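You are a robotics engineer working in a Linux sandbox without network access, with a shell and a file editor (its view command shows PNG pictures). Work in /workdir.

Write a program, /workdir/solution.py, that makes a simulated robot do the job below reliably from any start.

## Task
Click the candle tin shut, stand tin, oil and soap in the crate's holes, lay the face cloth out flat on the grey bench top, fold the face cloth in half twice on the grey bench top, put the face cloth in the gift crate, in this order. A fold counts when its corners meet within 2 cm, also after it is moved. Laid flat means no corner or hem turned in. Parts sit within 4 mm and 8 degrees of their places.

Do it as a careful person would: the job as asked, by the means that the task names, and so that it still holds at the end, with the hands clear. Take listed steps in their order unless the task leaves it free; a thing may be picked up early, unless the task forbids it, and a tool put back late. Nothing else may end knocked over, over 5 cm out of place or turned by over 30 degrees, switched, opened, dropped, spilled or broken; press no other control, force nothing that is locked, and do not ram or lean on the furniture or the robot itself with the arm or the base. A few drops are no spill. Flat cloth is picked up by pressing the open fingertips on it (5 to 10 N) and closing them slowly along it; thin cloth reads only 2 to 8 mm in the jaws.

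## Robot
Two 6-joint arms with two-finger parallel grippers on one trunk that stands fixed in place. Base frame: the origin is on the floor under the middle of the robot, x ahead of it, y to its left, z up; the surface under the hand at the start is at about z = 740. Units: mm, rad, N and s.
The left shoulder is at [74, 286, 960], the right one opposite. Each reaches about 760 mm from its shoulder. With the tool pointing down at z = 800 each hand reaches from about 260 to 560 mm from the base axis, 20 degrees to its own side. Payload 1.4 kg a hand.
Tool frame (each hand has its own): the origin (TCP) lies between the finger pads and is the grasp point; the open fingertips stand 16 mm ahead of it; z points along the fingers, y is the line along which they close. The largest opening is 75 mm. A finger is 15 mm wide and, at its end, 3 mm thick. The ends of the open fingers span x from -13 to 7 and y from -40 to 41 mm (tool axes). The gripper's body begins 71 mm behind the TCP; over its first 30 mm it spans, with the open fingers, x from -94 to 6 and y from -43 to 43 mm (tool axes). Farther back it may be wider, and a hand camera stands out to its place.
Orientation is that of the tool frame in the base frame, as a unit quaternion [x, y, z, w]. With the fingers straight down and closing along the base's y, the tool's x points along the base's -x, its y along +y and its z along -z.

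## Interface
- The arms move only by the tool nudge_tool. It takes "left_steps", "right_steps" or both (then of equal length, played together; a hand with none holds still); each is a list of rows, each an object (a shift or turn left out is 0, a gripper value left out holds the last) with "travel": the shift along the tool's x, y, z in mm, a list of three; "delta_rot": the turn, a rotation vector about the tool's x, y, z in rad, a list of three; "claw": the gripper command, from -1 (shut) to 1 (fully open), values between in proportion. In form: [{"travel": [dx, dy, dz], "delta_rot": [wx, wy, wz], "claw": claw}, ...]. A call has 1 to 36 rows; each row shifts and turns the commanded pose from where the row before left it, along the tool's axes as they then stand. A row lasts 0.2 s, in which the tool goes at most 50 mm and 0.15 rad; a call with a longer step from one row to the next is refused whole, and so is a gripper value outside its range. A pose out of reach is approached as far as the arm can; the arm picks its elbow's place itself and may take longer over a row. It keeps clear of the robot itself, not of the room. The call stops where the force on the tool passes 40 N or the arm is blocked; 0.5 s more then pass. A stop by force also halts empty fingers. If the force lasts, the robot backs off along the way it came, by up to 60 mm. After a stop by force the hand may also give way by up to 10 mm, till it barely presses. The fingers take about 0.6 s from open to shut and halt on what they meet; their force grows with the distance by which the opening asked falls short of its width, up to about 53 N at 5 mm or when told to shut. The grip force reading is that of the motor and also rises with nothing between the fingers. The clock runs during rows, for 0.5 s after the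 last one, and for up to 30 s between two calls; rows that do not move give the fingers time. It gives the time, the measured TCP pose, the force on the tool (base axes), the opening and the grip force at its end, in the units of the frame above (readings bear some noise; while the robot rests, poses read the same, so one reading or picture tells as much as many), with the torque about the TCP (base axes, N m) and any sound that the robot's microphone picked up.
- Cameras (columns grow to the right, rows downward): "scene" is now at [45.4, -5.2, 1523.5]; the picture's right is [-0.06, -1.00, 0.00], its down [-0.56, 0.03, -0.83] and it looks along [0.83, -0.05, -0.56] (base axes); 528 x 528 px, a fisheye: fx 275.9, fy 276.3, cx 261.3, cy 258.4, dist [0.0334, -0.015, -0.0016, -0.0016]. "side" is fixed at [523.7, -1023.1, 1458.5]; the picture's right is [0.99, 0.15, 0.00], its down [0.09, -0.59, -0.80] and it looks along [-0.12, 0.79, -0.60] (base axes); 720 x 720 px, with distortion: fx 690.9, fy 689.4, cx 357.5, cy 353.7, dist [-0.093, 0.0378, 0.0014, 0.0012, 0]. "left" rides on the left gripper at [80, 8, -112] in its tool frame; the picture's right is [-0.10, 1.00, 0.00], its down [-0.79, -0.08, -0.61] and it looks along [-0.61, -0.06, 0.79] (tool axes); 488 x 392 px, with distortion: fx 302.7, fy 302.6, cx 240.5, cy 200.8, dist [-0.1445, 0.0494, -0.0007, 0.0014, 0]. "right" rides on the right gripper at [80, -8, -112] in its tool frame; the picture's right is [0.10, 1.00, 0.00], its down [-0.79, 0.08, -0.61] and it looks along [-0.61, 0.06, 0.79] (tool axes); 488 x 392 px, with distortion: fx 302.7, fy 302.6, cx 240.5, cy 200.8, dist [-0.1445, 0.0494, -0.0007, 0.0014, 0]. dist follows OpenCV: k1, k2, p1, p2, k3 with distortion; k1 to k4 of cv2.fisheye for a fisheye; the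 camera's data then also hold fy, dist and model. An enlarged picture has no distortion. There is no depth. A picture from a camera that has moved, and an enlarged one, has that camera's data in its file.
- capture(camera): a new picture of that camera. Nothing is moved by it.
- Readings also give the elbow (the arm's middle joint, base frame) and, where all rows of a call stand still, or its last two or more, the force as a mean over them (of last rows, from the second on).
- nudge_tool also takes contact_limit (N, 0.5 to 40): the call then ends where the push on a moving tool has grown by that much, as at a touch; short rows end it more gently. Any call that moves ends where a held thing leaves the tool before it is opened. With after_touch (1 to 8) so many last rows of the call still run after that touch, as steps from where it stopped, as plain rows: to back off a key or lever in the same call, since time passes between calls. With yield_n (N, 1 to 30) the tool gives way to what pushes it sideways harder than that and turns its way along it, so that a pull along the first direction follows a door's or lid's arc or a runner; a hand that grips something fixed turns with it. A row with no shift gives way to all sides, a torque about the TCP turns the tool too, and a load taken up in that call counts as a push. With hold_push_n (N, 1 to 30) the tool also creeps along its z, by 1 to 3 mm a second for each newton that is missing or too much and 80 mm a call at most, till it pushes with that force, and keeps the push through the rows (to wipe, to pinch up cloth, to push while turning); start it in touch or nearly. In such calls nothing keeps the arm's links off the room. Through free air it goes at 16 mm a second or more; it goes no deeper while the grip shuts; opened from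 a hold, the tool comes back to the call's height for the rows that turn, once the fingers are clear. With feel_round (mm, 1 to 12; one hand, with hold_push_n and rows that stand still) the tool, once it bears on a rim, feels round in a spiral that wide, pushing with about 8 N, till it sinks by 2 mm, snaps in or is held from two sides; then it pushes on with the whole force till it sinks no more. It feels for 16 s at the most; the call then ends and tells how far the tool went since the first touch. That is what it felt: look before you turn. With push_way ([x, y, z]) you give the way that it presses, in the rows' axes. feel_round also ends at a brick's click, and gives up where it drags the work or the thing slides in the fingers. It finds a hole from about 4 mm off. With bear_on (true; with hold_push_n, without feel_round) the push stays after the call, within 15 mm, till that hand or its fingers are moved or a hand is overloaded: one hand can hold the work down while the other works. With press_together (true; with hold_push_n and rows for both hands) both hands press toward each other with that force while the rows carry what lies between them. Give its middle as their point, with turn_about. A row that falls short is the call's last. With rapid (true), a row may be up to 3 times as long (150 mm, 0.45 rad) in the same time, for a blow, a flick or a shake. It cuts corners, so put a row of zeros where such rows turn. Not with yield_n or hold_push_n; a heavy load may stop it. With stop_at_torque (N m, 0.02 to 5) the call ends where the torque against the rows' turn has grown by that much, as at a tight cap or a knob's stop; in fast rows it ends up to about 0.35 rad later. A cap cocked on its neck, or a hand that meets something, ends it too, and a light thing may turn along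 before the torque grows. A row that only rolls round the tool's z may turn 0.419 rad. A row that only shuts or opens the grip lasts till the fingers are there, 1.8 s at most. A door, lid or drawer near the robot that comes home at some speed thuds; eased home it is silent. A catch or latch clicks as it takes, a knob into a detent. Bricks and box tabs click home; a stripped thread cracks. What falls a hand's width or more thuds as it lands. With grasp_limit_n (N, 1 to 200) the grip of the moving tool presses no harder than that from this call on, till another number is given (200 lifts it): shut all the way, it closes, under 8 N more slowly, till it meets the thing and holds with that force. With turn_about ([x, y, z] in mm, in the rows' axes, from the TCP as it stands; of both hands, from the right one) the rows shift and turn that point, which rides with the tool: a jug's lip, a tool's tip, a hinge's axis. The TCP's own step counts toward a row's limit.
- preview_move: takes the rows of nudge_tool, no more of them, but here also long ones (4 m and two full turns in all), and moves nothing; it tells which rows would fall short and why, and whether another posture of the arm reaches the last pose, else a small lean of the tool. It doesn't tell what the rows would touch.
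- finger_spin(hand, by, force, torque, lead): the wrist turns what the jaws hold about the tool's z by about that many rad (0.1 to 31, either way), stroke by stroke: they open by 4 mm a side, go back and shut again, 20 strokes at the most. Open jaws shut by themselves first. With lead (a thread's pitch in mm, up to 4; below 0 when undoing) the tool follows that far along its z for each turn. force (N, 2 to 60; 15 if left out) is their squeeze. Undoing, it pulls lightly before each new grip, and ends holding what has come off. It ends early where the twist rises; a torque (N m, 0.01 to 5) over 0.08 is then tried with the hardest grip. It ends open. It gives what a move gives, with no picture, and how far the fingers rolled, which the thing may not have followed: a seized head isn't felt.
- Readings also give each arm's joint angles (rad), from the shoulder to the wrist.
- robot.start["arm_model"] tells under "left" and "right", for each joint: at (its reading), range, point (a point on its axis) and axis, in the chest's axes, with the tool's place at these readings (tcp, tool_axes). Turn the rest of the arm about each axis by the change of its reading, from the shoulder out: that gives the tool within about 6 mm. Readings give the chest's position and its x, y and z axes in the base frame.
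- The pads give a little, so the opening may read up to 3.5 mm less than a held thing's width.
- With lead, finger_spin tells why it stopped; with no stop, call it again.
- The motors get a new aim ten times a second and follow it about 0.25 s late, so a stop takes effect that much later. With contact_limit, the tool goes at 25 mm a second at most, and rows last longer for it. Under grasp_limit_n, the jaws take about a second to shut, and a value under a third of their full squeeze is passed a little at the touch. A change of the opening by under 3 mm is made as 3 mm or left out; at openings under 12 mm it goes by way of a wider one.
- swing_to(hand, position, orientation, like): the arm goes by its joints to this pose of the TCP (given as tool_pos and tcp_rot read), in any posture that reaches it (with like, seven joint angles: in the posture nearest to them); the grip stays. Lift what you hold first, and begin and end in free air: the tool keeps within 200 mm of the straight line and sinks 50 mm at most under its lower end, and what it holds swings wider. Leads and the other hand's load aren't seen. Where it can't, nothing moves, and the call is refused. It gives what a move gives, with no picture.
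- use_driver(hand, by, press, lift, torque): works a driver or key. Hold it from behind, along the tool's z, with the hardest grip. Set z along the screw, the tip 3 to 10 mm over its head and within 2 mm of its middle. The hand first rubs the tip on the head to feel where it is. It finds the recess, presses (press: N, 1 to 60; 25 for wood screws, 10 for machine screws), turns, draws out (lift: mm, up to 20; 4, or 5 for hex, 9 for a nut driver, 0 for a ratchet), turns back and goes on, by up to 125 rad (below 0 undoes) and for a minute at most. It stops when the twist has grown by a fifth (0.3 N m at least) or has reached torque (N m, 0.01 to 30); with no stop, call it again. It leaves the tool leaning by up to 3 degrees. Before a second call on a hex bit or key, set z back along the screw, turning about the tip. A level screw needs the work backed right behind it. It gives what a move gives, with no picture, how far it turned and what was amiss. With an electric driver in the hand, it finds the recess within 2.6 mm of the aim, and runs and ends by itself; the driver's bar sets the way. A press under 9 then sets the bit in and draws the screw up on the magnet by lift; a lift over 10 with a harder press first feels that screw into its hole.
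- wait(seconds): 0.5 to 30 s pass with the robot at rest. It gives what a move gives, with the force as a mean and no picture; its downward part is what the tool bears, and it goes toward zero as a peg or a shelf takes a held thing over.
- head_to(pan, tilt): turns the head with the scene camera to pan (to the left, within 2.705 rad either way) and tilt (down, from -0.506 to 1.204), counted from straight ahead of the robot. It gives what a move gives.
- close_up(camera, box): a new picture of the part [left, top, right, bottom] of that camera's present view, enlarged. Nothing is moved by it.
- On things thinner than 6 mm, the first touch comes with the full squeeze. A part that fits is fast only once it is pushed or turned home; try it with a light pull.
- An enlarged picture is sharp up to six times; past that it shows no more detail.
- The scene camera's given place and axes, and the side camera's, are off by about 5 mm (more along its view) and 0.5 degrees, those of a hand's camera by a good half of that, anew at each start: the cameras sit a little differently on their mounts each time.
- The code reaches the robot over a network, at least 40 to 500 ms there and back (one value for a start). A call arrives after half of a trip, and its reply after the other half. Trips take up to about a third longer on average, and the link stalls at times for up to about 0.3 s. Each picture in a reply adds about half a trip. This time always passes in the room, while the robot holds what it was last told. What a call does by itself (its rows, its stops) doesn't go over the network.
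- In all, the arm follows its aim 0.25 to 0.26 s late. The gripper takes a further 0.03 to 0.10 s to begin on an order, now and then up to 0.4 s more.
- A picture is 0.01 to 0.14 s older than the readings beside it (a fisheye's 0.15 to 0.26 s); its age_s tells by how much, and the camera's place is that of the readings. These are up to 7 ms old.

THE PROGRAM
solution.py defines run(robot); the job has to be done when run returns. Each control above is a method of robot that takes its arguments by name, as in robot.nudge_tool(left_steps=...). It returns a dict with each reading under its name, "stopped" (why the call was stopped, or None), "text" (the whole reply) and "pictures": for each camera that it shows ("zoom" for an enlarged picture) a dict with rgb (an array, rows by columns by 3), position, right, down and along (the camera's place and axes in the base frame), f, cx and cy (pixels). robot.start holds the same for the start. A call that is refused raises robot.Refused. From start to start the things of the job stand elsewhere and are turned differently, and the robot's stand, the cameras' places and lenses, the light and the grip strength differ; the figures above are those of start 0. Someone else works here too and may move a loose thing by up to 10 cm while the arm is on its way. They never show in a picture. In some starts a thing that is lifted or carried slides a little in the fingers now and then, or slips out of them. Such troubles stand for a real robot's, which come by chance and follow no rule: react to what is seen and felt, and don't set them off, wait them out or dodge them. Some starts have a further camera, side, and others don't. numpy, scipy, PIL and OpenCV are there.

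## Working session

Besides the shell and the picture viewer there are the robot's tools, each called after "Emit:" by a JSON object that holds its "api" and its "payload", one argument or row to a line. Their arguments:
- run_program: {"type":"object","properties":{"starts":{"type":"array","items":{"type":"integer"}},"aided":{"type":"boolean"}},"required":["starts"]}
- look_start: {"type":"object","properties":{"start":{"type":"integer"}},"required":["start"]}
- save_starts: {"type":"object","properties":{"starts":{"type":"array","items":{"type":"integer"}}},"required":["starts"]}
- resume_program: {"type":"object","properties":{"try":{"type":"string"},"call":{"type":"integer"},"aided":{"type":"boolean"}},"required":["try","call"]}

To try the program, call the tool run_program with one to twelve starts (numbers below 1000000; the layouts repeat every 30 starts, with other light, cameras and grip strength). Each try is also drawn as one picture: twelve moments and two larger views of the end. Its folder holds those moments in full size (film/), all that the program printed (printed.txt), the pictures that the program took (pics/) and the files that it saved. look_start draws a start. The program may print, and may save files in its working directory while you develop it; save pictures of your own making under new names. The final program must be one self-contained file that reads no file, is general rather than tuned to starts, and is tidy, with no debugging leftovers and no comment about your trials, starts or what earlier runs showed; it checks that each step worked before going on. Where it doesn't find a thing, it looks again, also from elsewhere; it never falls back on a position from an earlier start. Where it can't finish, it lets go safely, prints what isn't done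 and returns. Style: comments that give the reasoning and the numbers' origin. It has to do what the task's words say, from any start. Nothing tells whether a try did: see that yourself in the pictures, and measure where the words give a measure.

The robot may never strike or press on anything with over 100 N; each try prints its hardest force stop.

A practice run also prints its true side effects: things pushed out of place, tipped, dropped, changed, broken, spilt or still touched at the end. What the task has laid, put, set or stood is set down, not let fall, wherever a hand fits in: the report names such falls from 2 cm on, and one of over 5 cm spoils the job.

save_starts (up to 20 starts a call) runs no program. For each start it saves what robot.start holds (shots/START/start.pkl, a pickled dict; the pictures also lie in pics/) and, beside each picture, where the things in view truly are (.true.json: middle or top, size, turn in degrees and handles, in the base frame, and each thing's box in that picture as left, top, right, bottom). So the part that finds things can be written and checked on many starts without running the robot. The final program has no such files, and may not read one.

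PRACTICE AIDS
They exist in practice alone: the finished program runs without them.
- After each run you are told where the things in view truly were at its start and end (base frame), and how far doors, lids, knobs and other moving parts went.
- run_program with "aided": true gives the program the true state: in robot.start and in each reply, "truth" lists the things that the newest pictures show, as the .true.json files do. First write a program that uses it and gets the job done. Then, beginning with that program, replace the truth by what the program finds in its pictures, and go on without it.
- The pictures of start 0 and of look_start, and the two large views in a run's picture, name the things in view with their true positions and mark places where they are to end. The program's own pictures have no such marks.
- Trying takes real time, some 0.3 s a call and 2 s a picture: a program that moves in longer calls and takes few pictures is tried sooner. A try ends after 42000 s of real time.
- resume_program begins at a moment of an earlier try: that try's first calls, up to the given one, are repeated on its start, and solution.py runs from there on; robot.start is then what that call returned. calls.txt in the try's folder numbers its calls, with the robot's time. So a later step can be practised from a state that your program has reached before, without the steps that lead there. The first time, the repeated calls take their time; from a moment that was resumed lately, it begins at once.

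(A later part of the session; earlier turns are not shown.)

```bash
cd /workdir; cat src/30_robot.py
```

```text
# --------------------------------------------------------------- the robot
ROW_TRAVEL, ROW_TURN, CALL_ROWS = 44.0, 0.135, 36       # a little under a row's limits
CLEARANCE = 22.0                                        # kept from everything on the way


def slight(x):
    """The pose made of a small shift x[:3] and turn x[3:]."""
    return pose(x[..., :3], rotmat(x[..., 3:]))


def slightness(T):
    return np.concatenate([T[..., :3, 3], rotvec(T[..., :3, :3])], -1)


def between(A, B, n):
    """n poses in a straight line from A (left out) to B."""
    s = np.arange(1, n + 1)[:, None] / n
    return pose(A[:3, 3] + s * (B - A)[:3, 3], A[:3, :3] @ rotmat(s * rotvec(A[:3, :3].T @ B[:3, :3])))


def rows_needed(A, B, step):
    return np.maximum(norm((B - A)[..., :3, 3]) / step,
                      norm(rotvec(np.swapaxes(A[..., :3, :3], -1, -2) @ B[..., :3, :3])) / ROW_TURN)


def claw_for(opening):
    return float(np.clip(2 * opening / WIDE_OPEN - 1, -1, 1))


class Arm:
    """What an arm's motors read and where it truly is. The two differ by `errors`: an offset of
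    each joint (6), a shift of the arm's foot (3) and a shift and turn of its camera (6)."""

    def __init__(self, name, side, start):
        self.name, self.side, self.errors = name, side, np.zeros(15)
        self.note(start)
        self.lens = start["pictures"][name]
        self.given_mount = inv(self.read) @ camera_pose(self.lens)
        self.held, self.grip = None, None       # a thing in the fingers, and its pose in the tool frame
        self.balks, self.limits = 0, []         # calls in a row that fell short, and the joint angles where any did

    def note(self, reply):
        self.read = pose(reply[self.name + "_tool_pos"], Rotation.from_quat(reply[self.name + "_tcp_rot"]).as_matrix())
        self.opening, self.force = reply[self.name + "_grip_width"], np.array(reply[self.name + "_force"])

    def true(self, read, errors):
        return shifted(forward(self.side, inverse(self.side, read) + errors[:6])[-1], errors[6:9])

    def joints(self, T):
        """The readings at which the TCP is truly at T."""
        return inverse(self.side, shifted(T, -self.errors[6:9])) - self.errors[:6]

    def at_joints(self, q):
        return shifted(forward(self.side, q + self.errors[:6])[-1], self.errors[6:9])

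    @property
    def T(self):
        return self.true(self.read, self.errors)

    @property
    def mount(self):
        return self.given_mount @ slight(self.errors[9:])

    @property
    def rest(self):
        """Beside the robot, where the arm hides nothing from the head camera."""
        way = 1.4 * self.side
        return pose(arm_base(self.side) + at_height(200 * heading(way), 40), tool(way, 0.1))

    def slack(self, T):
        """How far (rad) the joints stay at T from their stops, and from postures at which the arm
        has fallen short; below zero it is out of reach."""
        q = self.joints(T)
        stops = np.minimum(q - JOINT_RANGE[:, 0], JOINT_RANGE[:, 1] - q).min(-1)
        return np.min([stops] + [2 * (abs(q - limit).max(-1) - 0.15) for limit in self.limits], 0)

    def leeway(self, T):
        """How far (mm) the hand is at T from where the robot would halt it. It goes by its readings."""
        return gap(moved_spheres(forward(self.side, self.joints(T))[-1], HAND_BULK * (1, self.side, 1, 1)), KEEP_OUT)

    def hand(self, opening=None):
        """Spheres that cover the hand and what it holds, in the tool frame."""
        spheres = hand_spheres(self.side, self.opening if opening is None else opening)
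        return np.vstack([spheres, moved_spheres(self.grip, self.held.spheres())]) if self.held else spheres

    def links(self, T):
        return link_spheres(self.side, shifted(T, -self.errors[6:9])) + np.r_[self.errors[6:9], 0]

    def body(self, T, opening=None):
        return np.concatenate([self.links(T), moved_spheres(T, self.hand(opening))], -2)


class Rig:
    """The robot, and what it knows of the room: the bench, and the places of the things on it."""

    def __init__(self, robot):
        self.robot = robot
        self.arms = [Arm("left", 1, robot.start), Arm("right", -1, robot.start)]
        self.head_error, self.head_picture = np.zeros(6), None
        self.bench, self.places, self.cloth = None, {}, []
        self.lid_on, self.tin_shut, self.heard = False, False, ""
        self.crate_home = None                  # where the crate stood before it was slid
        self.chance = np.random.default_rng(0)  # varies choices, so that a move that fails isn't just repeated
        self.trouble = None                     # what went wrong in the last attempt at something
        self.moved = False                      # whether an arm has moved since the last pause
        self.time, self.truth, self.start = 0.0, robot.start.get("truth"), robot.start  #D
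        DEBUG["rig"] = self  #D

    def other(self, arm):
        return self.arms[arm is self.arms[0]]

    def note(self, reply):
        for arm in self.arms:
            arm.note(reply)
        self.heard += str(reply.get("heard", ""))
        self.time, self.reply, self.truth = reply["time_s"], reply, reply.get("truth")  #D
        return reply

    @contextmanager
    def attempt(self):
        """Notes whatever goes wrong within, so that the caller's loop can look again and go on."""
        try:
            yield
            self.trouble = None
        except Exception as trouble:
            self.trouble = trouble
            log("trouble", trouble if isinstance(trouble, Trouble) else traceback.format_exc())  #D

    # Pictures

    def picture(self, camera, box=None):
        """A picture is older than its readings, and a stretched arm arrives late: so the arms come to rest first."""
        if self.moved:
            self.note(self.robot.wait(seconds=0.6))
            self.moved = False
        if box is None:
            reply = self.robot.capture(camera=camera)
        else:
            reply = self.robot.close_up(camera=camera, box=[float(b) for b in box])
        self.truth = reply.get("truth")  #D
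        return reply["pictures"][camera if box is None else "zoom"]

    def head_view(self, picture):
        return View(picture, camera_pose(picture) @ slight(self.head_error), self.bench)

    def overview(self):
        self.head_picture = self.picture("scene")
        return self.head_view(self.head_picture)

    def close_view(self, point, half):
        """The head camera's enlarged picture of `half` mm all round a point."""
        return self.head_view(self.picture("scene", self.head_view(self.head_picture).box(point, half)))

    def hand_view(self, arm, box=None):
        picture = self.picture(arm.name, box)
        arm.read = camera_pose(picture) @ inv(arm.given_mount)
        return View(picture, arm.T @ arm.mount, self.bench, [apply(arm.T, h) for h in hand_hulls(arm.opening)])

    def hand_close_view(self, arm, point, half):
        """A hand camera's enlarged picture of `half` mm all round a point."""
        return self.hand_view(arm, View(arm.lens, arm.T @ arm.mount).box(point, half))

    # Room

    def furniture(self):
        x, y = BENCH
        return [solid(self.bench, (-x, x), (-y, y), (-60, 0)), self.wall()]

    def wall(self):
        """It stands right behind the bench."""
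        return solid(self.bench, (BENCH[0], 900), (-2000, 2000), (-700, 900))

    def things(self, but=()):
        return [s for thing, T in self.places.items() if thing not in but for s in thing.solids(T)]

    def room(self, arm, T, opening=None, beside=None, solids=None):
        """The least gap that an arm, with its TCP at T, keeps from the room (or the given solids),
        the robot's body and the other arm (whose TCP is at `beside`)."""
        body, other = arm.body(T, opening), self.other(arm)
        solids = self.furniture() + self.things() + self.cloth if solids is None else solids
        gaps = [gap(body, solids), gap(body[..., 4:, :], OWN_BODY), arm.leeway(T),
                gap_between(body[..., :3, :], body[..., 12:, :]),
                apart(arm, T, other, other.T if beside is None else beside, opening)]
        return np.min(gaps, 0)

    # Motion

    def play(self, tracks, claws=None, **options):
        """Takes each hand through its true poses, one a row. Tells whether the robot stopped early."""
        steps, self.moved = {}, True
        for arm, track in tracks.items():
            aims = np.concatenate([arm.read[None], forward(arm.side, arm.joints(np.asarray(track)))[-1]])
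            moves = inv(aims[:-1]) @ aims[1:]
            steps[arm.name + "_steps"] = rows = [
                {"travel": m[:3, 3].tolist(), "delta_rot": rotvec(m[:3, :3]).tolist()} for m in moves]
            for row, claw in zip(rows, [] if claws is None else claws):
                if claw is not None:
                    row["claw"] = float(claw)
        for first in range(0, len(rows), CALL_ROWS):
            reply = self.note(self.robot.nudge_tool(
                **{key: value[first:first + CALL_ROWS] for key, value in steps.items()}, **options))
            for arm in tracks:
                arm.balks = (arm.balks + 1) * any(key.startswith(arm.name + " hand out of reach") for key in reply)
                arm.limits += [arm.joints(arm.T)] * (arm.balks > 0)
            if reply["stopped"] or any(arm.balks for arm in tracks):
                log("   stop:", (reply["stopped"] or "")[:90], [(a.name, a.balks, fmt(a.T), reply[a.name + "_joint angles"], self.room(a, a.T)) for a in tracks])  #D
                return True
        return False

    def move(self, goals, step=ROW_TRAVEL, opening=None, rest=0, **options):
        """Takes each hand in straight lines through its goal or list of goals, `step` mm a row,
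        and lets it rest for so many rows. Tells whether the robot stopped early."""
        ways = {arm: np.concatenate([arm.T[None], np.reshape(goal, (-1, 4, 4))]) for arm, goal in goals.items()}
        counts = np.ceil(np.max([rows_needed(w[:-1], w[1:], step) for w in ways.values()], 0) + 1e-6).astype(int)
        tracks = {arm: np.concatenate([between(A, B, n) for A, B, n in zip(w, w[1:], counts)] + [w[-1:]] * rest)
                  for arm, w in ways.items()}
        return self.play(tracks, [None if opening is None else claw_for(opening)], **options)

    def still(self, arms, claws, **options):
        """Rows that only work the fingers, or push."""
        rows = [{} if claw is None else {"claw": float(claw)} for claw in claws]
        return self.note(self.robot.nudge_tool(**{arm.name + "_steps": rows for arm in arms}, **options))

    def swing(self, arm, T):
        """Goes to a pose by the joints, into the usual posture, with no regard for the room."""
        self.note(self.robot.swing_to(hand=arm.name, position=T[:3, 3].tolist(),
                                      orientation=Rotation.from_matrix(T[:3, :3]).as_quat().tolist(),
                                      like=np.insert(arm.joints(T), 2, 0.0).tolist()))
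        self.moved = True

    def unjam(self, arm):
        """An arm that keeps falling short may be caught in another posture: it is swung up and out of that."""
        self.move({arm: shifted(arm.T, UP * 60)}, 20)
        way, arm.balks = bearing(arm.T[:3, 3] - arm_base(arm.side)), 0
        self.swing(arm, pose(arm_base(arm.side) + at_height(350 * heading(way), 0), tool(way)))

    def route(self, arm, start, goal, opening, beside):
        """Joint angles that lead to a goal, clear of everything; the shortest of straight, raised
        and random ways, or None. Near its ends a way may be as tight as they are."""
        ends = np.array([start, goal])
        low, high = JOINT_RANGE.T
        q0, q1 = arm.joints(ends)
        rng = np.random.default_rng(0)

        def raised(T, up):
            return np.clip(arm.joints(shifted(T, UP * up)), low + 0.05, high - 0.05)

        ways = [[q0, raised(start, a), raised(goal, b), q1] for a in (0, 40, 90, 150) for b in (0, 40, 90, 150)]
        for _ in range(80):
            a, b = raised(start, rng.uniform(0, 90)), raised(goal, rng.uniform(0, 90))
            via = a + (b - a) * rng.uniform(0.2, 0.8) + rng.normal(0, 0.3, 6) - (0, 0.3, 0, 0, 0, 0)
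            ways.append([q0, a, np.clip(via, low + 0.05, high - 0.05), b, q1])
        tight = np.minimum(self.room(arm, ends, opening, beside), CLEARANCE) - 2
        fallback, shortfall = None, CLEARANCE / 2
        for way in sorted(ways, key=lambda w: norm(np.diff(w, axis=0) * (3, 3, 2, 1, 1, 1)).sum()):
            fine = np.vstack([np.linspace(a, b, int(abs(b - a).max() / 0.02) + 2) for a, b in zip(way, way[1:])])
            T = arm.at_joints(fine[::2])
            wanted = (tight[:, None] + 0.3 * norm(T[:, :3, 3] - ends[:, None, :3, 3])).min(0)
            room = self.room(arm, T, opening, beside)
            short = (np.minimum(wanted, CLEARANCE) - room).max()
            if short <= 0:
                return fine
            if short < shortfall and room.min() >= min(tight.min(), CLEARANCE / 2):
                fallback, shortfall = fine, short
        return fallback

    def timed(self, arm, q, rows=0, step=ROW_TRAVEL):
        """One pose a row along joint angles, over at least so many rows."""
        T = arm.at_joints(q)
        gone = np.r_[0, np.cumsum(rows_needed(T[:-1], T[1:], step) + 1e-9)]
        at = np.linspace(0, gone[-1], max(rows, int(gone[-1]) + 1) + 1)[1:]
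        return arm.at_joints(np.stack([np.interp(at, gone, column) for column in q.T], -1))

    def together(self, goals, opening, step):
        """Tracks on which both hands go to their goals at once, or None."""
        ways = {arm: self.route(arm, arm.T, T, opening, self.other(arm).rest) for arm, T in goals.items()}
        if any(q is None for q in ways.values()):
            return None
        rows = max(len(self.timed(arm, q, 0, step)) for arm, q in ways.items())
        (a, A), (b, B) = tracks = [(arm, self.timed(arm, q, rows, step)) for arm, q in ways.items()]
        gaps = apart(a, np.r_[a.T[None], A], b, np.r_[b.T[None], B], opening)
        return [dict(tracks)] if gaps.min() > min(CLEARANCE, gaps[0] - 3, gaps[-1] - 3) else None

    def in_turn(self, legs, opening, step):
        """Tracks for a list of (arm, goal), one after the other, or None."""
        at, batches = {arm: arm.T for arm in self.arms}, []
        for arm, goal in legs:
            other = self.other(arm)
            if apart(arm, goal, other, at[other], opening) < 3:
                return None
            q = self.route(arm, at[arm], goal, opening, at[other])
            if q is None:
                return None
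            at[arm] = goal
            batches.append({arm: self.timed(arm, q, 0, step)})
        return batches

    def travel(self, goals, opening=None, step=ROW_TRAVEL):
        """Takes hands to their goals through free air: together where they keep apart, else in
        turn, and with a hand that is in the way sent to its rest first."""
        for arm in self.arms:
            if arm.balks > 1:
                self.unjam(arm)
        goals = {arm: T for arm, T in goals.items() if rows_needed(arm.T, T, step) > 0.3 or opening is not None}
        if not goals:
            return
        width = max([arm.opening for arm in goals] + [opening or 0])
        orders = [list(legs) for legs in permutations(goals.items())]
        orders += [[(self.other(legs[0][0]), self.other(legs[0][0]).rest)] + legs for legs in orders]
        batches = self.together(goals, width, step) if len(goals) == 2 else None
        for legs in orders:
            batches = batches or self.in_turn(legs, width, step)
        if not batches:
            raise Trouble("no clear way for the arms")
        for tracks in batches:
            if self.play(tracks, [claw_for(opening)] if opening is not None and set(tracks) <= set(goals) else None):
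                raise Trouble("an arm was stopped on its way")

    def park(self, *arms):
        self.travel({arm: arm.rest for arm in arms or self.arms})


def apart(a, A, b, B, opening=None):
    """The gap between two arms with their TCPs at A and B. Their links count as 25 mm thicker,
    since the robot itself halts arms that come near each other."""
    def body(arm, T, hand):
        return np.concatenate([arm.links(T) + (0, 0, 0, 12.5), moved_spheres(T, hand)], -2)

    shape = np.broadcast_shapes(A.shape, B.shape)
    A, B = (np.broadcast_to(T, shape).reshape(-1, 4, 4) for T in (A, B))
    rough = np.array([(-15, 0, -35, 95), (-50, 0, -100, 75), (65, 0, -118, 48)])
    gaps = gap_between(body(a, A, rough), body(b, B, rough))
    for i in np.nonzero(gaps < CLEARANCE)[0]:
        gaps[i] = gap_between(body(a, A[i], a.hand(opening)), body(b, B[i], b.hand(opening)))
    return gaps.reshape(shape[:-2])
```

```bash
cd /workdir; cat src/70_folding.py; cat src/65_laying.py
```

```text
# -------------------------------------------------------- folding the cloth
MEET = 20.0                         # how near the corners have to be, from the task

# The cloth folded twice: its corners from the bottom layer up, how far each may be off, the two
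# directions that point out of it there (away from the second fold and from the first), and what it lies on.
Stack = namedtuple("Stack", "corners doubt axes floor")
FOLDED_DOUBT = np.array([(3.5, 3.0), (3.0, 3.0), (3.5, 3.0), (1.5, 1.5)])
STOWED_DOUBT = np.array([(6.0, 7.0), (4.0, 4.5), (4.0, 4.0), (1.5, 1.5)])
SETTLING = np.array([(2, -4), (2, -5), (3, -5), (0, 0)])       # how hanging from a pinch shifts its corners
# Its open end then hangs down by 73 mm. Lowered like that, the bottom layer would be tucked under.
# So it is let down outside the crate and drawn in over the wall, which turns it outward.
STOW_LIFT = [(0, 40), (10, 175)]
STOW_LAY = [(x, height, 0, x / 13) for x, height in
            [(132, 180)] * 3 + [(132, 102), (108, 80), (60, 58), (42, 46), (25, 35), (12, 27), (0, 22)]]


def edge_frame(left, right):
    return standing((left + right) / 2, bearing(left - right) - QUARTER)


def near_first(rig, outline):
    """The four corners, anticlockwise from the left end of the hem that is the easiest to fold over."""
    orders = [np.roll(outline.rim[outline.quad], -k, 0) for k in range(4)]
    yaws = np.array([yaw_of(edge_frame(a, b)) for a, b, _, _ in orders])
    return orders[np.argmin(np.minimum(folding_costs(rig, standing(outline.centre, yaws)), 9) + 0.1 * abs(yaws))]


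def plan_first_fold(rig, corners, drag, aside):
    """Draws the cloth so far towards the robot, then lifts its near hem over to the far one, in an
    arc so low that it drags no more. Held 60 mm high, the hem reaches 22 mm less far."""
    a, b, c, d = corners
    half = norm(a - b) / 2 - 16
    pinches = [Pinch((0, y * half), (0, y * (half - 4)), tilted_along(0), 36.0) for y in (1, -1)]
    lift = [(0, 30), (min(22 - drag, 0), 60)] if drag else [(22, 30)]
    lift += [(62 - drag, 75), (110 - drag, 90)]
    return plan_carry(rig, edge_frame(a, b) @ pose([INSET, 0, 0]), pinches, lift,
                      (edge_frame(d, c) @ pose([-60 - drag, aside, 0]))[None], np.zeros(1), [(-62, 74), (-22, 43), (0, 18)])


def fold_once(rig, outline, aside=-7.5):
    """Both hands carry the near hem over to the far one. The pinch drags the cloth by a varying
    amount, so each hand looks at its far corner just before the layers touch; after that they
    cling together. Gives the four corners: right below, right above, left above, left below."""
    a, b, c, d = corners = near_first(rig, outline)
    axes = ahead, left = edge_frame(d, c)[:2, :2].T
    # The second fold needs the strip's middle within about 450 mm, and all of it on the bench.
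    room = min((apply(inv(rig.bench), at_height([a + d, b + c], 0) / 2)[:, 0].min() + BENCH[0] - 30)
               / (ahead @ rig.bench[:2, 0]), (c + d)[0] / 2 - 75 - 450)
    drags = [drag for drag in np.arange(min(room, 130), 25, -25)] + [0]
    carry, drag = next(((carry, drag) for drag in drags for carry in [plan_first_fold(rig, corners, drag, aside)] if carry),
                       (None, 0))
    if carry is None:
        raise NoWay("the hands cannot fold the cloth where it lies")
    log("drag", drag)  #D
    below = {arm: corner - (11 + drag) * ahead for arm, corner in zip(rig.arms, (d, c))}

    def aim():
        misses = []
        for arm in rig.arms:
            view = rig.hand_view(arm)
            below[arm] = lying_corner(view, below[arm], ahead, arm.side * left)
            save_view(rig, view, "f1_hand", corner=below[arm], u=ahead, w=arm.side * left)  #D
            # The unrolled corner comes to lie about 40 mm ahead of the fingertips. It is aimed 4 mm
            # beyond the lower one, since stowing draws the inner layers back.
            misses.append(axes @ (below[arm] - fingertips(carry.tracks[arm][-1])[:2]) - (36, -aside))
        misses = np.array(misses)
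        misses[:, 1] = misses[:, 1].mean()      # the hem does not stretch
        log("aim", misses.ravel())  #D
        return dict(zip(rig.arms, misses @ axes))

    watch(rig, carry, "f1", edge_frame(d, c) @ pose([-drag, 0, 0]), (a, b, c, d))  #D
    carry.run(aim).let_go(UNROLL)
    pairs = []
    for arm, view in zip(rig.arms, look_down(rig, {arm: at_height(xy, TABLE + 12) for arm, xy in below.items()})):
        out = np.array([ahead, arm.side * left])
        envelope = lying_corner(view, below[arm], *out, 14)
        above = top_corner(view, envelope, *out, 14) + 2 * ahead       # its rounded edge reads that much short
        # Where the lower layer does not stick out, it lies where it was seen before.
        hidden = out @ (envelope - above) < 3
        pairs.append([above, envelope + (hidden * np.minimum(out @ (below[arm] - envelope), 0)) @ out])
        save_view(rig, view, "f1_down", corner=below[arm], u=out[0], w=out[1], found=pairs[-1], envelope=envelope)  #D
    log("pairs", ints(np.diff(pairs, axis=1)[:, 0] @ axes.T))  #D
    if norm(np.diff(pairs, axis=1)).max() > MEET + 1:
        raise Trouble("the corners of the first fold do not meet")
    return np.array(pairs[1][::-1] + pairs[0])


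def plan_second_fold(rig, corners, inside=68.0):
    """Plans to carry the strip's left end over to the right one, and gives the Stack to be expected."""
    taken = corners[2:].mean(0)
    yaw = bearing(corners[:2].mean(0) - taken)
    axes = turn(2, yaw)[:2, :2].T
    inset = 18 + ((corners[2:] - taken) @ axes[0]).min()
    # The strip is dragged a little, and its unrolled end comes to lie 26 mm farther from the
    # fingertips than it was. It is aimed 7 mm aside, since the top layer creeps out when it is stowed.
    still = corners[:2] + (-7.5, 3) @ axes
    start = standing(taken, yaw) @ pose([inset, -inside, 0])
    site = standing(still.mean(0), yaw) @ pose([-26 - inset, -7 - inside, 0])
    span = norm((site - start)[:2, 3])
    carry = plan_carry(rig, start, [Pinch((0, 0), (0, 0), tilted_along(0), 48.0)],
                       [(0.1 * span, 30), (0.28 * span, 0.29 * span), (0.5 * span, 0.4 * span)], site[None], np.zeros(1),
                       [(-0.28 * span, 0.29 * span + 15), (-0.1 * span, 55), (0, 30)])
    if carry is None:
        raise NoWay("no hand can fold the cloth again where it lies")
    # The inner layer has the shorter way round the fold, and comes out 21 mm longer.
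    inner = (axes @ (corners[2] - corners[3]) * (-1, 1) + (21, 0)) @ axes
    return carry, Stack(np.vstack([still, still.mean(0) + np.outer((0.5, -0.5), inner)]), FOLDED_DOUBT, axes, TABLE)


def fold_again(rig, corners):
    """Gives the Stack as seen, and the chance that its corners meet."""
    carry, stack = plan_second_fold(rig, corners)
    watch(rig, carry, "f2", standing(corners[0], yaw_of(carry.start)))  #D
    carry.run().let_go((12, 0, 4), 44.0)
    return inspect(rig, stack, (0, 0, 1, 1))


def sight_stack(rig, stack):
    """Where the folded cloth's top corner is, and the corner of all its layers together."""
    outline, out = look_at_cloth(rig, 4, stack.floor), stack.axes.sum(0)
    extent = np.ptp(outline.rim @ stack.axes.T, axis=0)
    log("extent", extent, outline.area / CLOTH ** 2)  #D
    trace(rig, "after")  #D
    if abs(extent - CLOTH / 2).max() > 45:
        raise Trouble("the cloth does not lie folded in four")
    within_crate = abs(apply(inv(rig.places[CRATE]), at_height(outline.rim, 0))[:, :2]) < (CRATE.X + 6, CRATE.Y + 6)
    if stack.floor > TABLE + 1 and not within_crate.all():
        raise Trouble("the cloth does not lie within the crate")
    guess, height = outline.rim[np.argmax(outline.rim @ out)], stack.floor - TABLE + 3.5 * LAYER
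    point = at_height(guess - 8 * out, stack.floor + 15)
    # The right hand has measured the lower corners, so it sees best how the upper ones lie to them.
    arm = min(rig.arms, key=lambda arm: overhead(rig, arm, point, rig.other(arm).rest)[1] + 15 * arm.side)
    view, = look_down(rig, {arm: point})
    rim = Outline(view, 4, stack.floor).rim
    envelope = lying_corner(view, rim[np.argmax(rim @ out - 0.5 * np.maximum(norm(rim - guess) - 30, 0))], *stack.axes, height)
    top = top_corner(view, envelope, *stack.axes, height)
    save_view(rig, view, "q_down", envelope=envelope, top=top, u=stack.axes[0], w=stack.axes[1], stack=tuple(stack), idx=DEBUG.get("idx"), arm=arm.name, extent=extent, guess=guess)  #D
    return top, envelope


def judge(stack, envelope):
    """Of the ways in which the corners may lie, those that fill the envelope: gives the Stack that
    they make on average, and the share of them in which all four corners meet."""
    ways = stack.corners @ stack.axes.T + stack.doubt * np.random.default_rng(6).normal(size=(40000, 4, 2))
    misfit = norm(ways.max(1) - stack.axes @ envelope) / 2.5
    weights = np.exp(-misfit ** 2 / 2) + 1e-9
    meet = norm(ways[:, :, None] - ways[:, None]).max((1, 2)) < MEET
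    corners = np.average(ways, 0, weights) @ stack.axes
    return stack._replace(corners=corners), weights @ meet / (weights.sum() + 2)


def inspect(rig, stack, moved=(1, 1, 1, 1)):
    """Looks at the folded cloth, whose `moved` layers go by where its top one is seen. Gives it as
    seen, and the chance that its corners meet."""
    top, envelope = sight_stack(rig, stack)
    stack, chance = judge(stack._replace(corners=stack.corners + np.outer(moved, top - stack.corners[3])), envelope)
    log("CHANCE", chance, ints((stack.corners - top) @ stack.axes.T), "env", ints(stack.axes @ (envelope - top)))  #D
    return stack, chance


def stow_start(stack):
    """One wide pinch takes all four layers, in a ridge along the second fold."""
    return standing(stack.corners.mean(0) - (95, 66) @ stack.axes, bearing(stack.axes[0]), stack.floor + 12)


def bay_sites(crates):
    """The three sites in a crate's bay: one for each wall that the cloth may come in over."""
    return crates[..., None, :, :] @ pose(BAY, turn(2, np.arange(1, 4) * QUARTER)) @ pose([-20, 0, 0])


def plan_stow(rig, stack):
    start, sites = stow_start(stack), bay_sites(rig.places[CRATE])
    return plan_carry(rig, start, [Pinch((0, 0), (0, 0), tilted_along(0), WIDE_OPEN)], STOW_LIFT,
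                      sites, swerve(start, sites) / 20, STOW_LAY)


def stowing_costs(rig, stack, crates):
    """Roughly what stowing would cost with the crate at each of these poses."""
    start, frames = stow_start(stack), stations(bay_sites(crates), [STOW_LAY[0], STOW_LAY[3], STOW_LAY[-1]])
    best = np.full(len(crates), np.inf)
    for arm, (R, penalty) in product(rig.arms, tilted_along(0)):
        first, swing = holding(arm, start, (0, 0), R, 0.0)
        if np.isfinite(swing) and arm.leeway(first) > 7:
            T, cost = holding(arm, frames, (0, 0), R, 1.0, 0.0, 0.16)
            near_wall = gap(arm.body(T, 20.0), [rig.wall()]) < (14, 14, WALL_ROOM + 8)
            cost = np.where(near_wall | (arm.leeway(T) < 15), np.inf, cost) @ (0.15, 0.15, 1)
            best = np.minimum(best, penalty + swing + (cost + swerve(start, frames[..., -1, :, :]) / 20).min(-1))
    return best


def stow(rig, stack):
    """Puts the folded cloth in the crate's bay, and gives the Stack to be expected there. At full
    stretch the hand has to swing while it lays the cloth down, so the crate is slid nearer first."""
    for enough in (0.36, 0.6, np.inf, None):
        look_round(rig, [])
        carry, goals = plan_stow(rig, stack), nearby_crates(rig)
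        if enough is None or carry and carry.cost < enough:
            break
        goals = goals[np.argsort(beyond_reach(goals, [BAY], 540), kind="stable")[:1200]]
        costs = stowing_costs(rig, stack, goals)
        costs[(rows_needed(rig.places[CRATE], goals, 20) < 2) | (costs > (carry.cost - 0.15 if carry else 9))] = np.inf
        log("stow slide", carry and carry.cost, costs.min())  #D
        if not plan_drag(rig, goals, 6 * costs):
            break
        with rig.attempt():
            slide_crate(rig, goals, 6 * costs)
    if carry is None:
        raise NoWay("no hand can carry the folded cloth to the crate")
    watch(rig, carry, "st", carry.start)  #D
    carry.run().press_open()
    moved = carry.site @ inv(carry.start)
    corners = apply(moved, at_height(stack.corners + SETTLING @ stack.axes, 0))[:, :2]
    return Stack(corners, STOWED_DOUBT, stack.axes @ moved[:2, :2].T, carry.site[2, 3])


def square_up(rig, stack):
    """Layers that stick out beyond the top one at the open end are evened out as in a stack of
    paper: the cloth is slid against the crate's wall. Gives the chance that the corners meet."""
    stack, chance = inspect(rig, stack)
    out, aside = stack.axes
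    for _ in range(2):
        top, crate = stack.corners[3], rig.places[CRATE]
        proud = (stack.corners - top) @ out
        if chance > 0.95 or proud.max() < 8:
            break
        to_wall = abs(out @ crate[:2, :2]) @ BAY_SIZE / 2 - out @ (top - apply(crate, BAY)[:2])
        rewatch(rig, stack, 0, to_wall)  #D
        with rig.attempt():     # the top layer trails the aim by some 7 mm, so it just arrives
            stroke(rig, top - 30 * out - 44 * aside, (to_wall + 2) * out, stack.floor - TABLE + 4.5 * LAYER, 3.5)
            stack = stack._replace(corners=stack.corners + np.outer(to_wall - 5 - np.maximum(proud - 3, 0), out),
                                   doubt=stack.doubt * (0.6, 1))
        stack, chance = inspect(rig, stack)
    return chance


# ---------------------------------------------------- laying the cloth flat
SQUARE = [(-15, -150), (285, -150), (285, 150), (-15, 150)]        # the flat cloth, from its held hem
HEMS = at_height(along_loop(np.array(SQUARE, float), 30)[0], 10)
HANDY = np.array([400.0, 80.0])     # where both hands reach the flat cloth best
INSET = 13.0            # a pinch this far from a hem has its outer finger on the bench beside it
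UNROLL = (12, 3, 4)     # the drift with which such a pinch is let go
APART = (0, 14, 0)


def folding_costs(rig, middles):
    """What it costs the two hands to fold a cloth along the x of frames at its middle. It may come
    to lie 20 mm off, so they keep well away from the robot's body."""
    total = abs(yaw_of(middles) + 0.1) * 1.2
    for arm, (x, free) in product(rig.arms, ((-130, 0.0), (115, 1.0))):
        options = [holding(arm, middles, (x, 132 * arm.side), R, free, 0.0, 0.08) for R, _ in closing_along(0)]
        total = total + np.min([cost + np.maximum(32 - arm.leeway(T), 0) ** 2 / 200 for T, cost in options], 0)
    return total


def can_lay(rig, sites):
    """On which of the sites two hands can lay a hem down, clear of the wall, the robot and each other."""
    frames, left = stations(sites, [(325, 330), (0, 2)]), np.sign(sites[:, 1, 1])[:, None, None]
    options = []
    for arm in rig.arms:
        options.append([holding(arm, frames, left * (0, 132 * arm.side), R, 1.0, 0.6, 0.16) for R, _ in closing_along(0)])
        for T, cost in options[-1]:
            cost[(gap(arm.body(T, 38.0), [rig.wall()]) < (9, WALL_ROOM + 2)) | (arm.leeway(T) < 9)] = np.inf
    return np.any([(np.isfinite(a + b) & (apart(rig.arms[0], A, rig.arms[1], B, 38.0) > 9)).all(-1)
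                   for (A, a), (B, b) in product(*options)], 0)


def flat_sites(rig, but=()):
    """Places for the flat cloth, and their costs: those of folding it there, away from the robot."""
    sites = free_sites(rig, SQUARE, [(350, -150), (350, 150)], HANDY, but=but)
    middles = apply(sites, [(135, 0, 0)])[:, 0]
    yaws = wrap(yaw_of(sites) + 0.3, QUARTER) - 0.3
    costs = folding_costs(rig, standing(middles, yaws)) + norm(middles[:, :2] - HANDY) / 100
    costs += np.maximum(70 - distance(apply(sites, HEMS), rig.things(but)).min(-1), 0) / 30
    best = np.argsort(costs)[:np.isfinite(costs).sum()]
    best = best[np.unique(np.geomspace(1, len(best), 700).astype(int) - 1)] if len(best) else best
    best = best[can_lay(rig, sites[best])] if len(best) else best
    if not len(best):
        raise NoWay("there is no room on the bench for the cloth within both hands' reach")
    return sites[best], costs[best]


def corner_spot(corner, hem, reach):
    """Where to pinch a corner, next to its edge `hem`, with fingertips that stand within `reach`."""
    inward = np.array([-hem[1], hem[0]]) * (1 if hem is corner.first else -1)
    if corner.angle < 1.1:          # a narrow tip is simply taken between the fingers
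        return corner.xy + (reach + 8) * hem + 12 * inward
    return corner.xy + reach * (hem / np.tan(min(corner.angle, 2.0) / 2) + inward)


def hem_pairs(outline):
    """Pairs of corners with what may be a hem between them, each with its merit. One of them may
    be turned under: that still opens the cloth far enough to show a better hem."""
    pairs = []
    for a, b in permutations(outline.corners, 2):
        length, edge = norm(b.xy - a.xy), outline.edge(a.index, b.index)
        bow = abs(cross2(edge - a.xy, unit(b.xy - a.xy))).max()
        if CLOTH - 90 < length < CLOTH + 15 and bow < 38:
            merit = np.clip(sorted((a.merit, b.merit)), -1, 2.5) @ (0.6, 0.4)
            if outline.area > 0.8 * CLOTH ** 2:
                merit -= abs(a.angle - QUARTER) + abs(b.angle - QUARTER)
            pairs.append((merit - bow / 25 - max(CLOTH - 15 - length, 0) / 50, a, b))
    return pairs


def plan_hem_lay(rig, outline, a, b, sites, costs, across=0.2):
    """Both hands take a hem by its corners, let the cloth hang and draw it out over the bench."""
    opening = 38.0 if outline.area > 0.8 * CLOTH ** 2 else 33.0
    spots = [corner_spot(a, a.first, opening / 2 + 5), corner_spot(b, b.second, opening / 2 + 5)]
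    start = standing(np.mean(spots, 0), bearing(spots[1] - spots[0]) + QUARTER)
    half = norm(spots[1] - spots[0]) / 2
    # The ridge that a pinch raises takes some cloth; wrinkles in the hem give some back.
    wide = half - 8 + np.clip((CLOTH - norm(b.xy - a.xy)) / 2, 0, 6)
    grips = closing_along(0) + closing_along(QUARTER, across)       # it buckles badly on the bias
    pinches = [Pinch((0, side * half), (0, side * wide), grips, opening) for side in (1, -1)]
    # The hands travel farther than they sink, so that the cloth is drawn taut behind them.
    lay = [(325, 330), (320, 285), (265, 240), (185, 160), (110, 82), (55, 30), (22, 10), (0, 2)]
    return plan_carry(rig, start, pinches, [(5, 40), (60, 180), (90, 320)],
                      sites, costs + 0.5 * (sites[:, 0, 0] > 0), lay, 0.6)


def plan_turn_over(rig, a, b, sites, costs):
    """Takes a hem of the open cloth and lays it out upside down. The hem's flap then lies on top,
    where it unrolls by itself, and the next hem to be taken is the other one."""
    start = edge_frame(a.xy, b.xy) @ pose([INSET, 0, 0])
    half = norm(b.xy - a.xy) / 2 - 16
    pinches = [Pinch((0, side * half), (0, side * (half + 2)), closing_along(0), 36.0) for side in (1, -1)]
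    lay = [(-315, 320), (-310, 275), (-255, 230), (-178, 155), (-105, 82), (-52, 36), (-20, 20), (0, 14)]
    sites = sites @ pose([29, 0, 0], turn(2, np.pi))
    return plan_carry(rig, start, pinches, [(5, 40), (50, 180), (60, 315)],
                      sites, costs + 0.5 * swerve(start, sites), lay, 0.3)


def plan_corner_lay(rig, corner, home, askew, clearance=22, avoid=()):
    """One hand lets the cloth hang from a corner. Drawn out sideways from there it lies doubled
    along its diagonal, as a triangle with two hems free."""
    inward = unit(corner.first + corner.second)
    start = standing(corner.xy + 29 * inward, bearing(inward))
    grips = closing_along(QUARTER, askew) + closing_along(QUARTER / 2, 0.5) + closing_along(-QUARTER / 2, 0.5)
    plans = []
    for side in (1, -1):        # the side of the track on which the triangle's apex comes to lie
        triangle = [(-20, 0), (255, 125 * side), (385, -135 * side)]
        sites = free_sites(rig, triangle, [(440, -70), (440, 70)], home, clearance, avoid=avoid)
        costs = norm(apply(sites, [(200, 0, 0)])[:, 0, :2] - home) / 100 + 1 - side * sites[:, :2, 1] @ unit(home)
        best, yaw = np.argsort(costs)[:200], -side * QUARTER
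        lay = [(420, 410, yaw), (420, 350, yaw), (330, 220, yaw), (220, 110, 0.9 * yaw), (100, 35, 0.7 * yaw), (0, 8, 0.5 * yaw)]
        plans.append(plan_carry(rig, start, [Pinch((0, 0), (0, 0), grips, 36.0)],
                                [(5, 40), (60, 200), (100, 400)], sites[best], costs[best], lay))
    return cheapest(plans)


def plan_fetch(rig, outline, home, avoid=()):
    """Where no corner is to be had, as in the crate, one hand takes the cloth by its middle and
    sets it down in the open. The fingertips begin above a stack of four layers."""
    start = standing(outline.centre, yaw_of(rig.places[CRATE]), TABLE + 17)
    sites = free_sites(rig, rectangle(100, 100, 0)[:, :2], [(140, -60), (140, 60)], home, avoid=avoid)
    costs = norm(sites[:, :2, 3] - home) / 100 + 0.2 * swerve(start, sites)
    best = np.argsort(costs)[:200]
    return plan_carry(rig, start, [Pinch((0, 0), (0, 0), tilted_along(0) + tilted_along(QUARTER), 65.0)],
                      [(0, 40), (0, 270)], sites[best], costs[best], [(60, 280), (50, 110), (0, 30)])


def smooth_corners(rig, outline):
    """Strokes the ends of the shortest hem apart, where pinches have left it wrinkled."""
    k = np.argmin(outline.sides)
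    points = np.roll(outline.rim[outline.quad], -k, 0)
    for corner, other, beyond in (points[[0, 1, 3]], points[[1, 0, 2]]):
        out = unit(corner - other)
        stroke(rig, corner - 14 * out + 12 * unit(beyond - corner), out * ((CLOTH - outline.sides[k]) / 2 + 4), LAYER)


def lay_flat(rig, anew=False):
    """Lays the cloth out again and again until it is seen to lie flat: by a hem if one shows, else
    by a corner. With `anew` it is laid out at least once."""
    sites, costs = flat_sites(rig)
    home, last, stuck, area = apply(sites[0], (135, 0, 0))[:2], np.zeros(2), 0, 0.0
    smoothed, missed = anew, False
    for k in range(16):
        outline = look_at_cloth(rig)
        if outline.lies_flat() and k >= anew:
            return outline
        budget()  #D
        smoothed = not smoothed and outline.lies_flat(40)
        stuck = stuck + 1 if abs(outline.area - area) < 0.08 * CLOTH ** 2 else 0
        area, carry = outline.area, None
        with rig.attempt():
            if smoothed:
                smooth_corners(rig, outline)
                continue
            opened, drift = area > 0.8 * CLOTH ** 2, APART
            pairs = [(merit + rig.chance.normal(0, 0.1 + 0.2 * min(stuck, 2)) - 2 * (norm((a.xy + b.xy) / 2 - last) < 90), a, b)
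                     for merit, a, b in hem_pairs(outline)]
            for merit, a, b in sorted(pairs, key=lambda pair: -pair[0])[:4]:
                if carry is None and opened and merit > -1.3:
                    carry = plan_turn_over(rig, a, b, sites, costs)
                    drift = UNROLL if carry else drift
                    log("turn over", a.xy, b.xy, merit, bool(carry))  #D
                if carry is None and merit > -1.3 and (stuck < 2 or opened):
                    carry = plan_hem_lay(rig, outline, a, b, sites, costs)
                    log("hem", a.xy, b.xy, merit, bool(carry))  #D
            # Hung from any point, the cloth's lowest point is a real corner: so the far end comes next.
            for corner in sorted(outline.corners, key=lambda c: rig.chance.normal(0, 0.2) - c.merit + 2 * (norm(c.xy - last) < 60))[:5]:
                if carry is None:
                    carry, stuck = plan_corner_lay(rig, corner, home, 1.0 * missed), 0
                    log("corner", corner.xy, corner.merit, bool(carry))  #D
            carry = carry or plan_fetch(rig, outline, home)
            if carry is None:
                break
            log_carry(carry)  #D
            carry.run().let_go(drift)
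            last = carry.site[:2, 3]
        missed = bool(rig.trouble) and not missed
    raise Trouble("the cloth would not lie flat")
```

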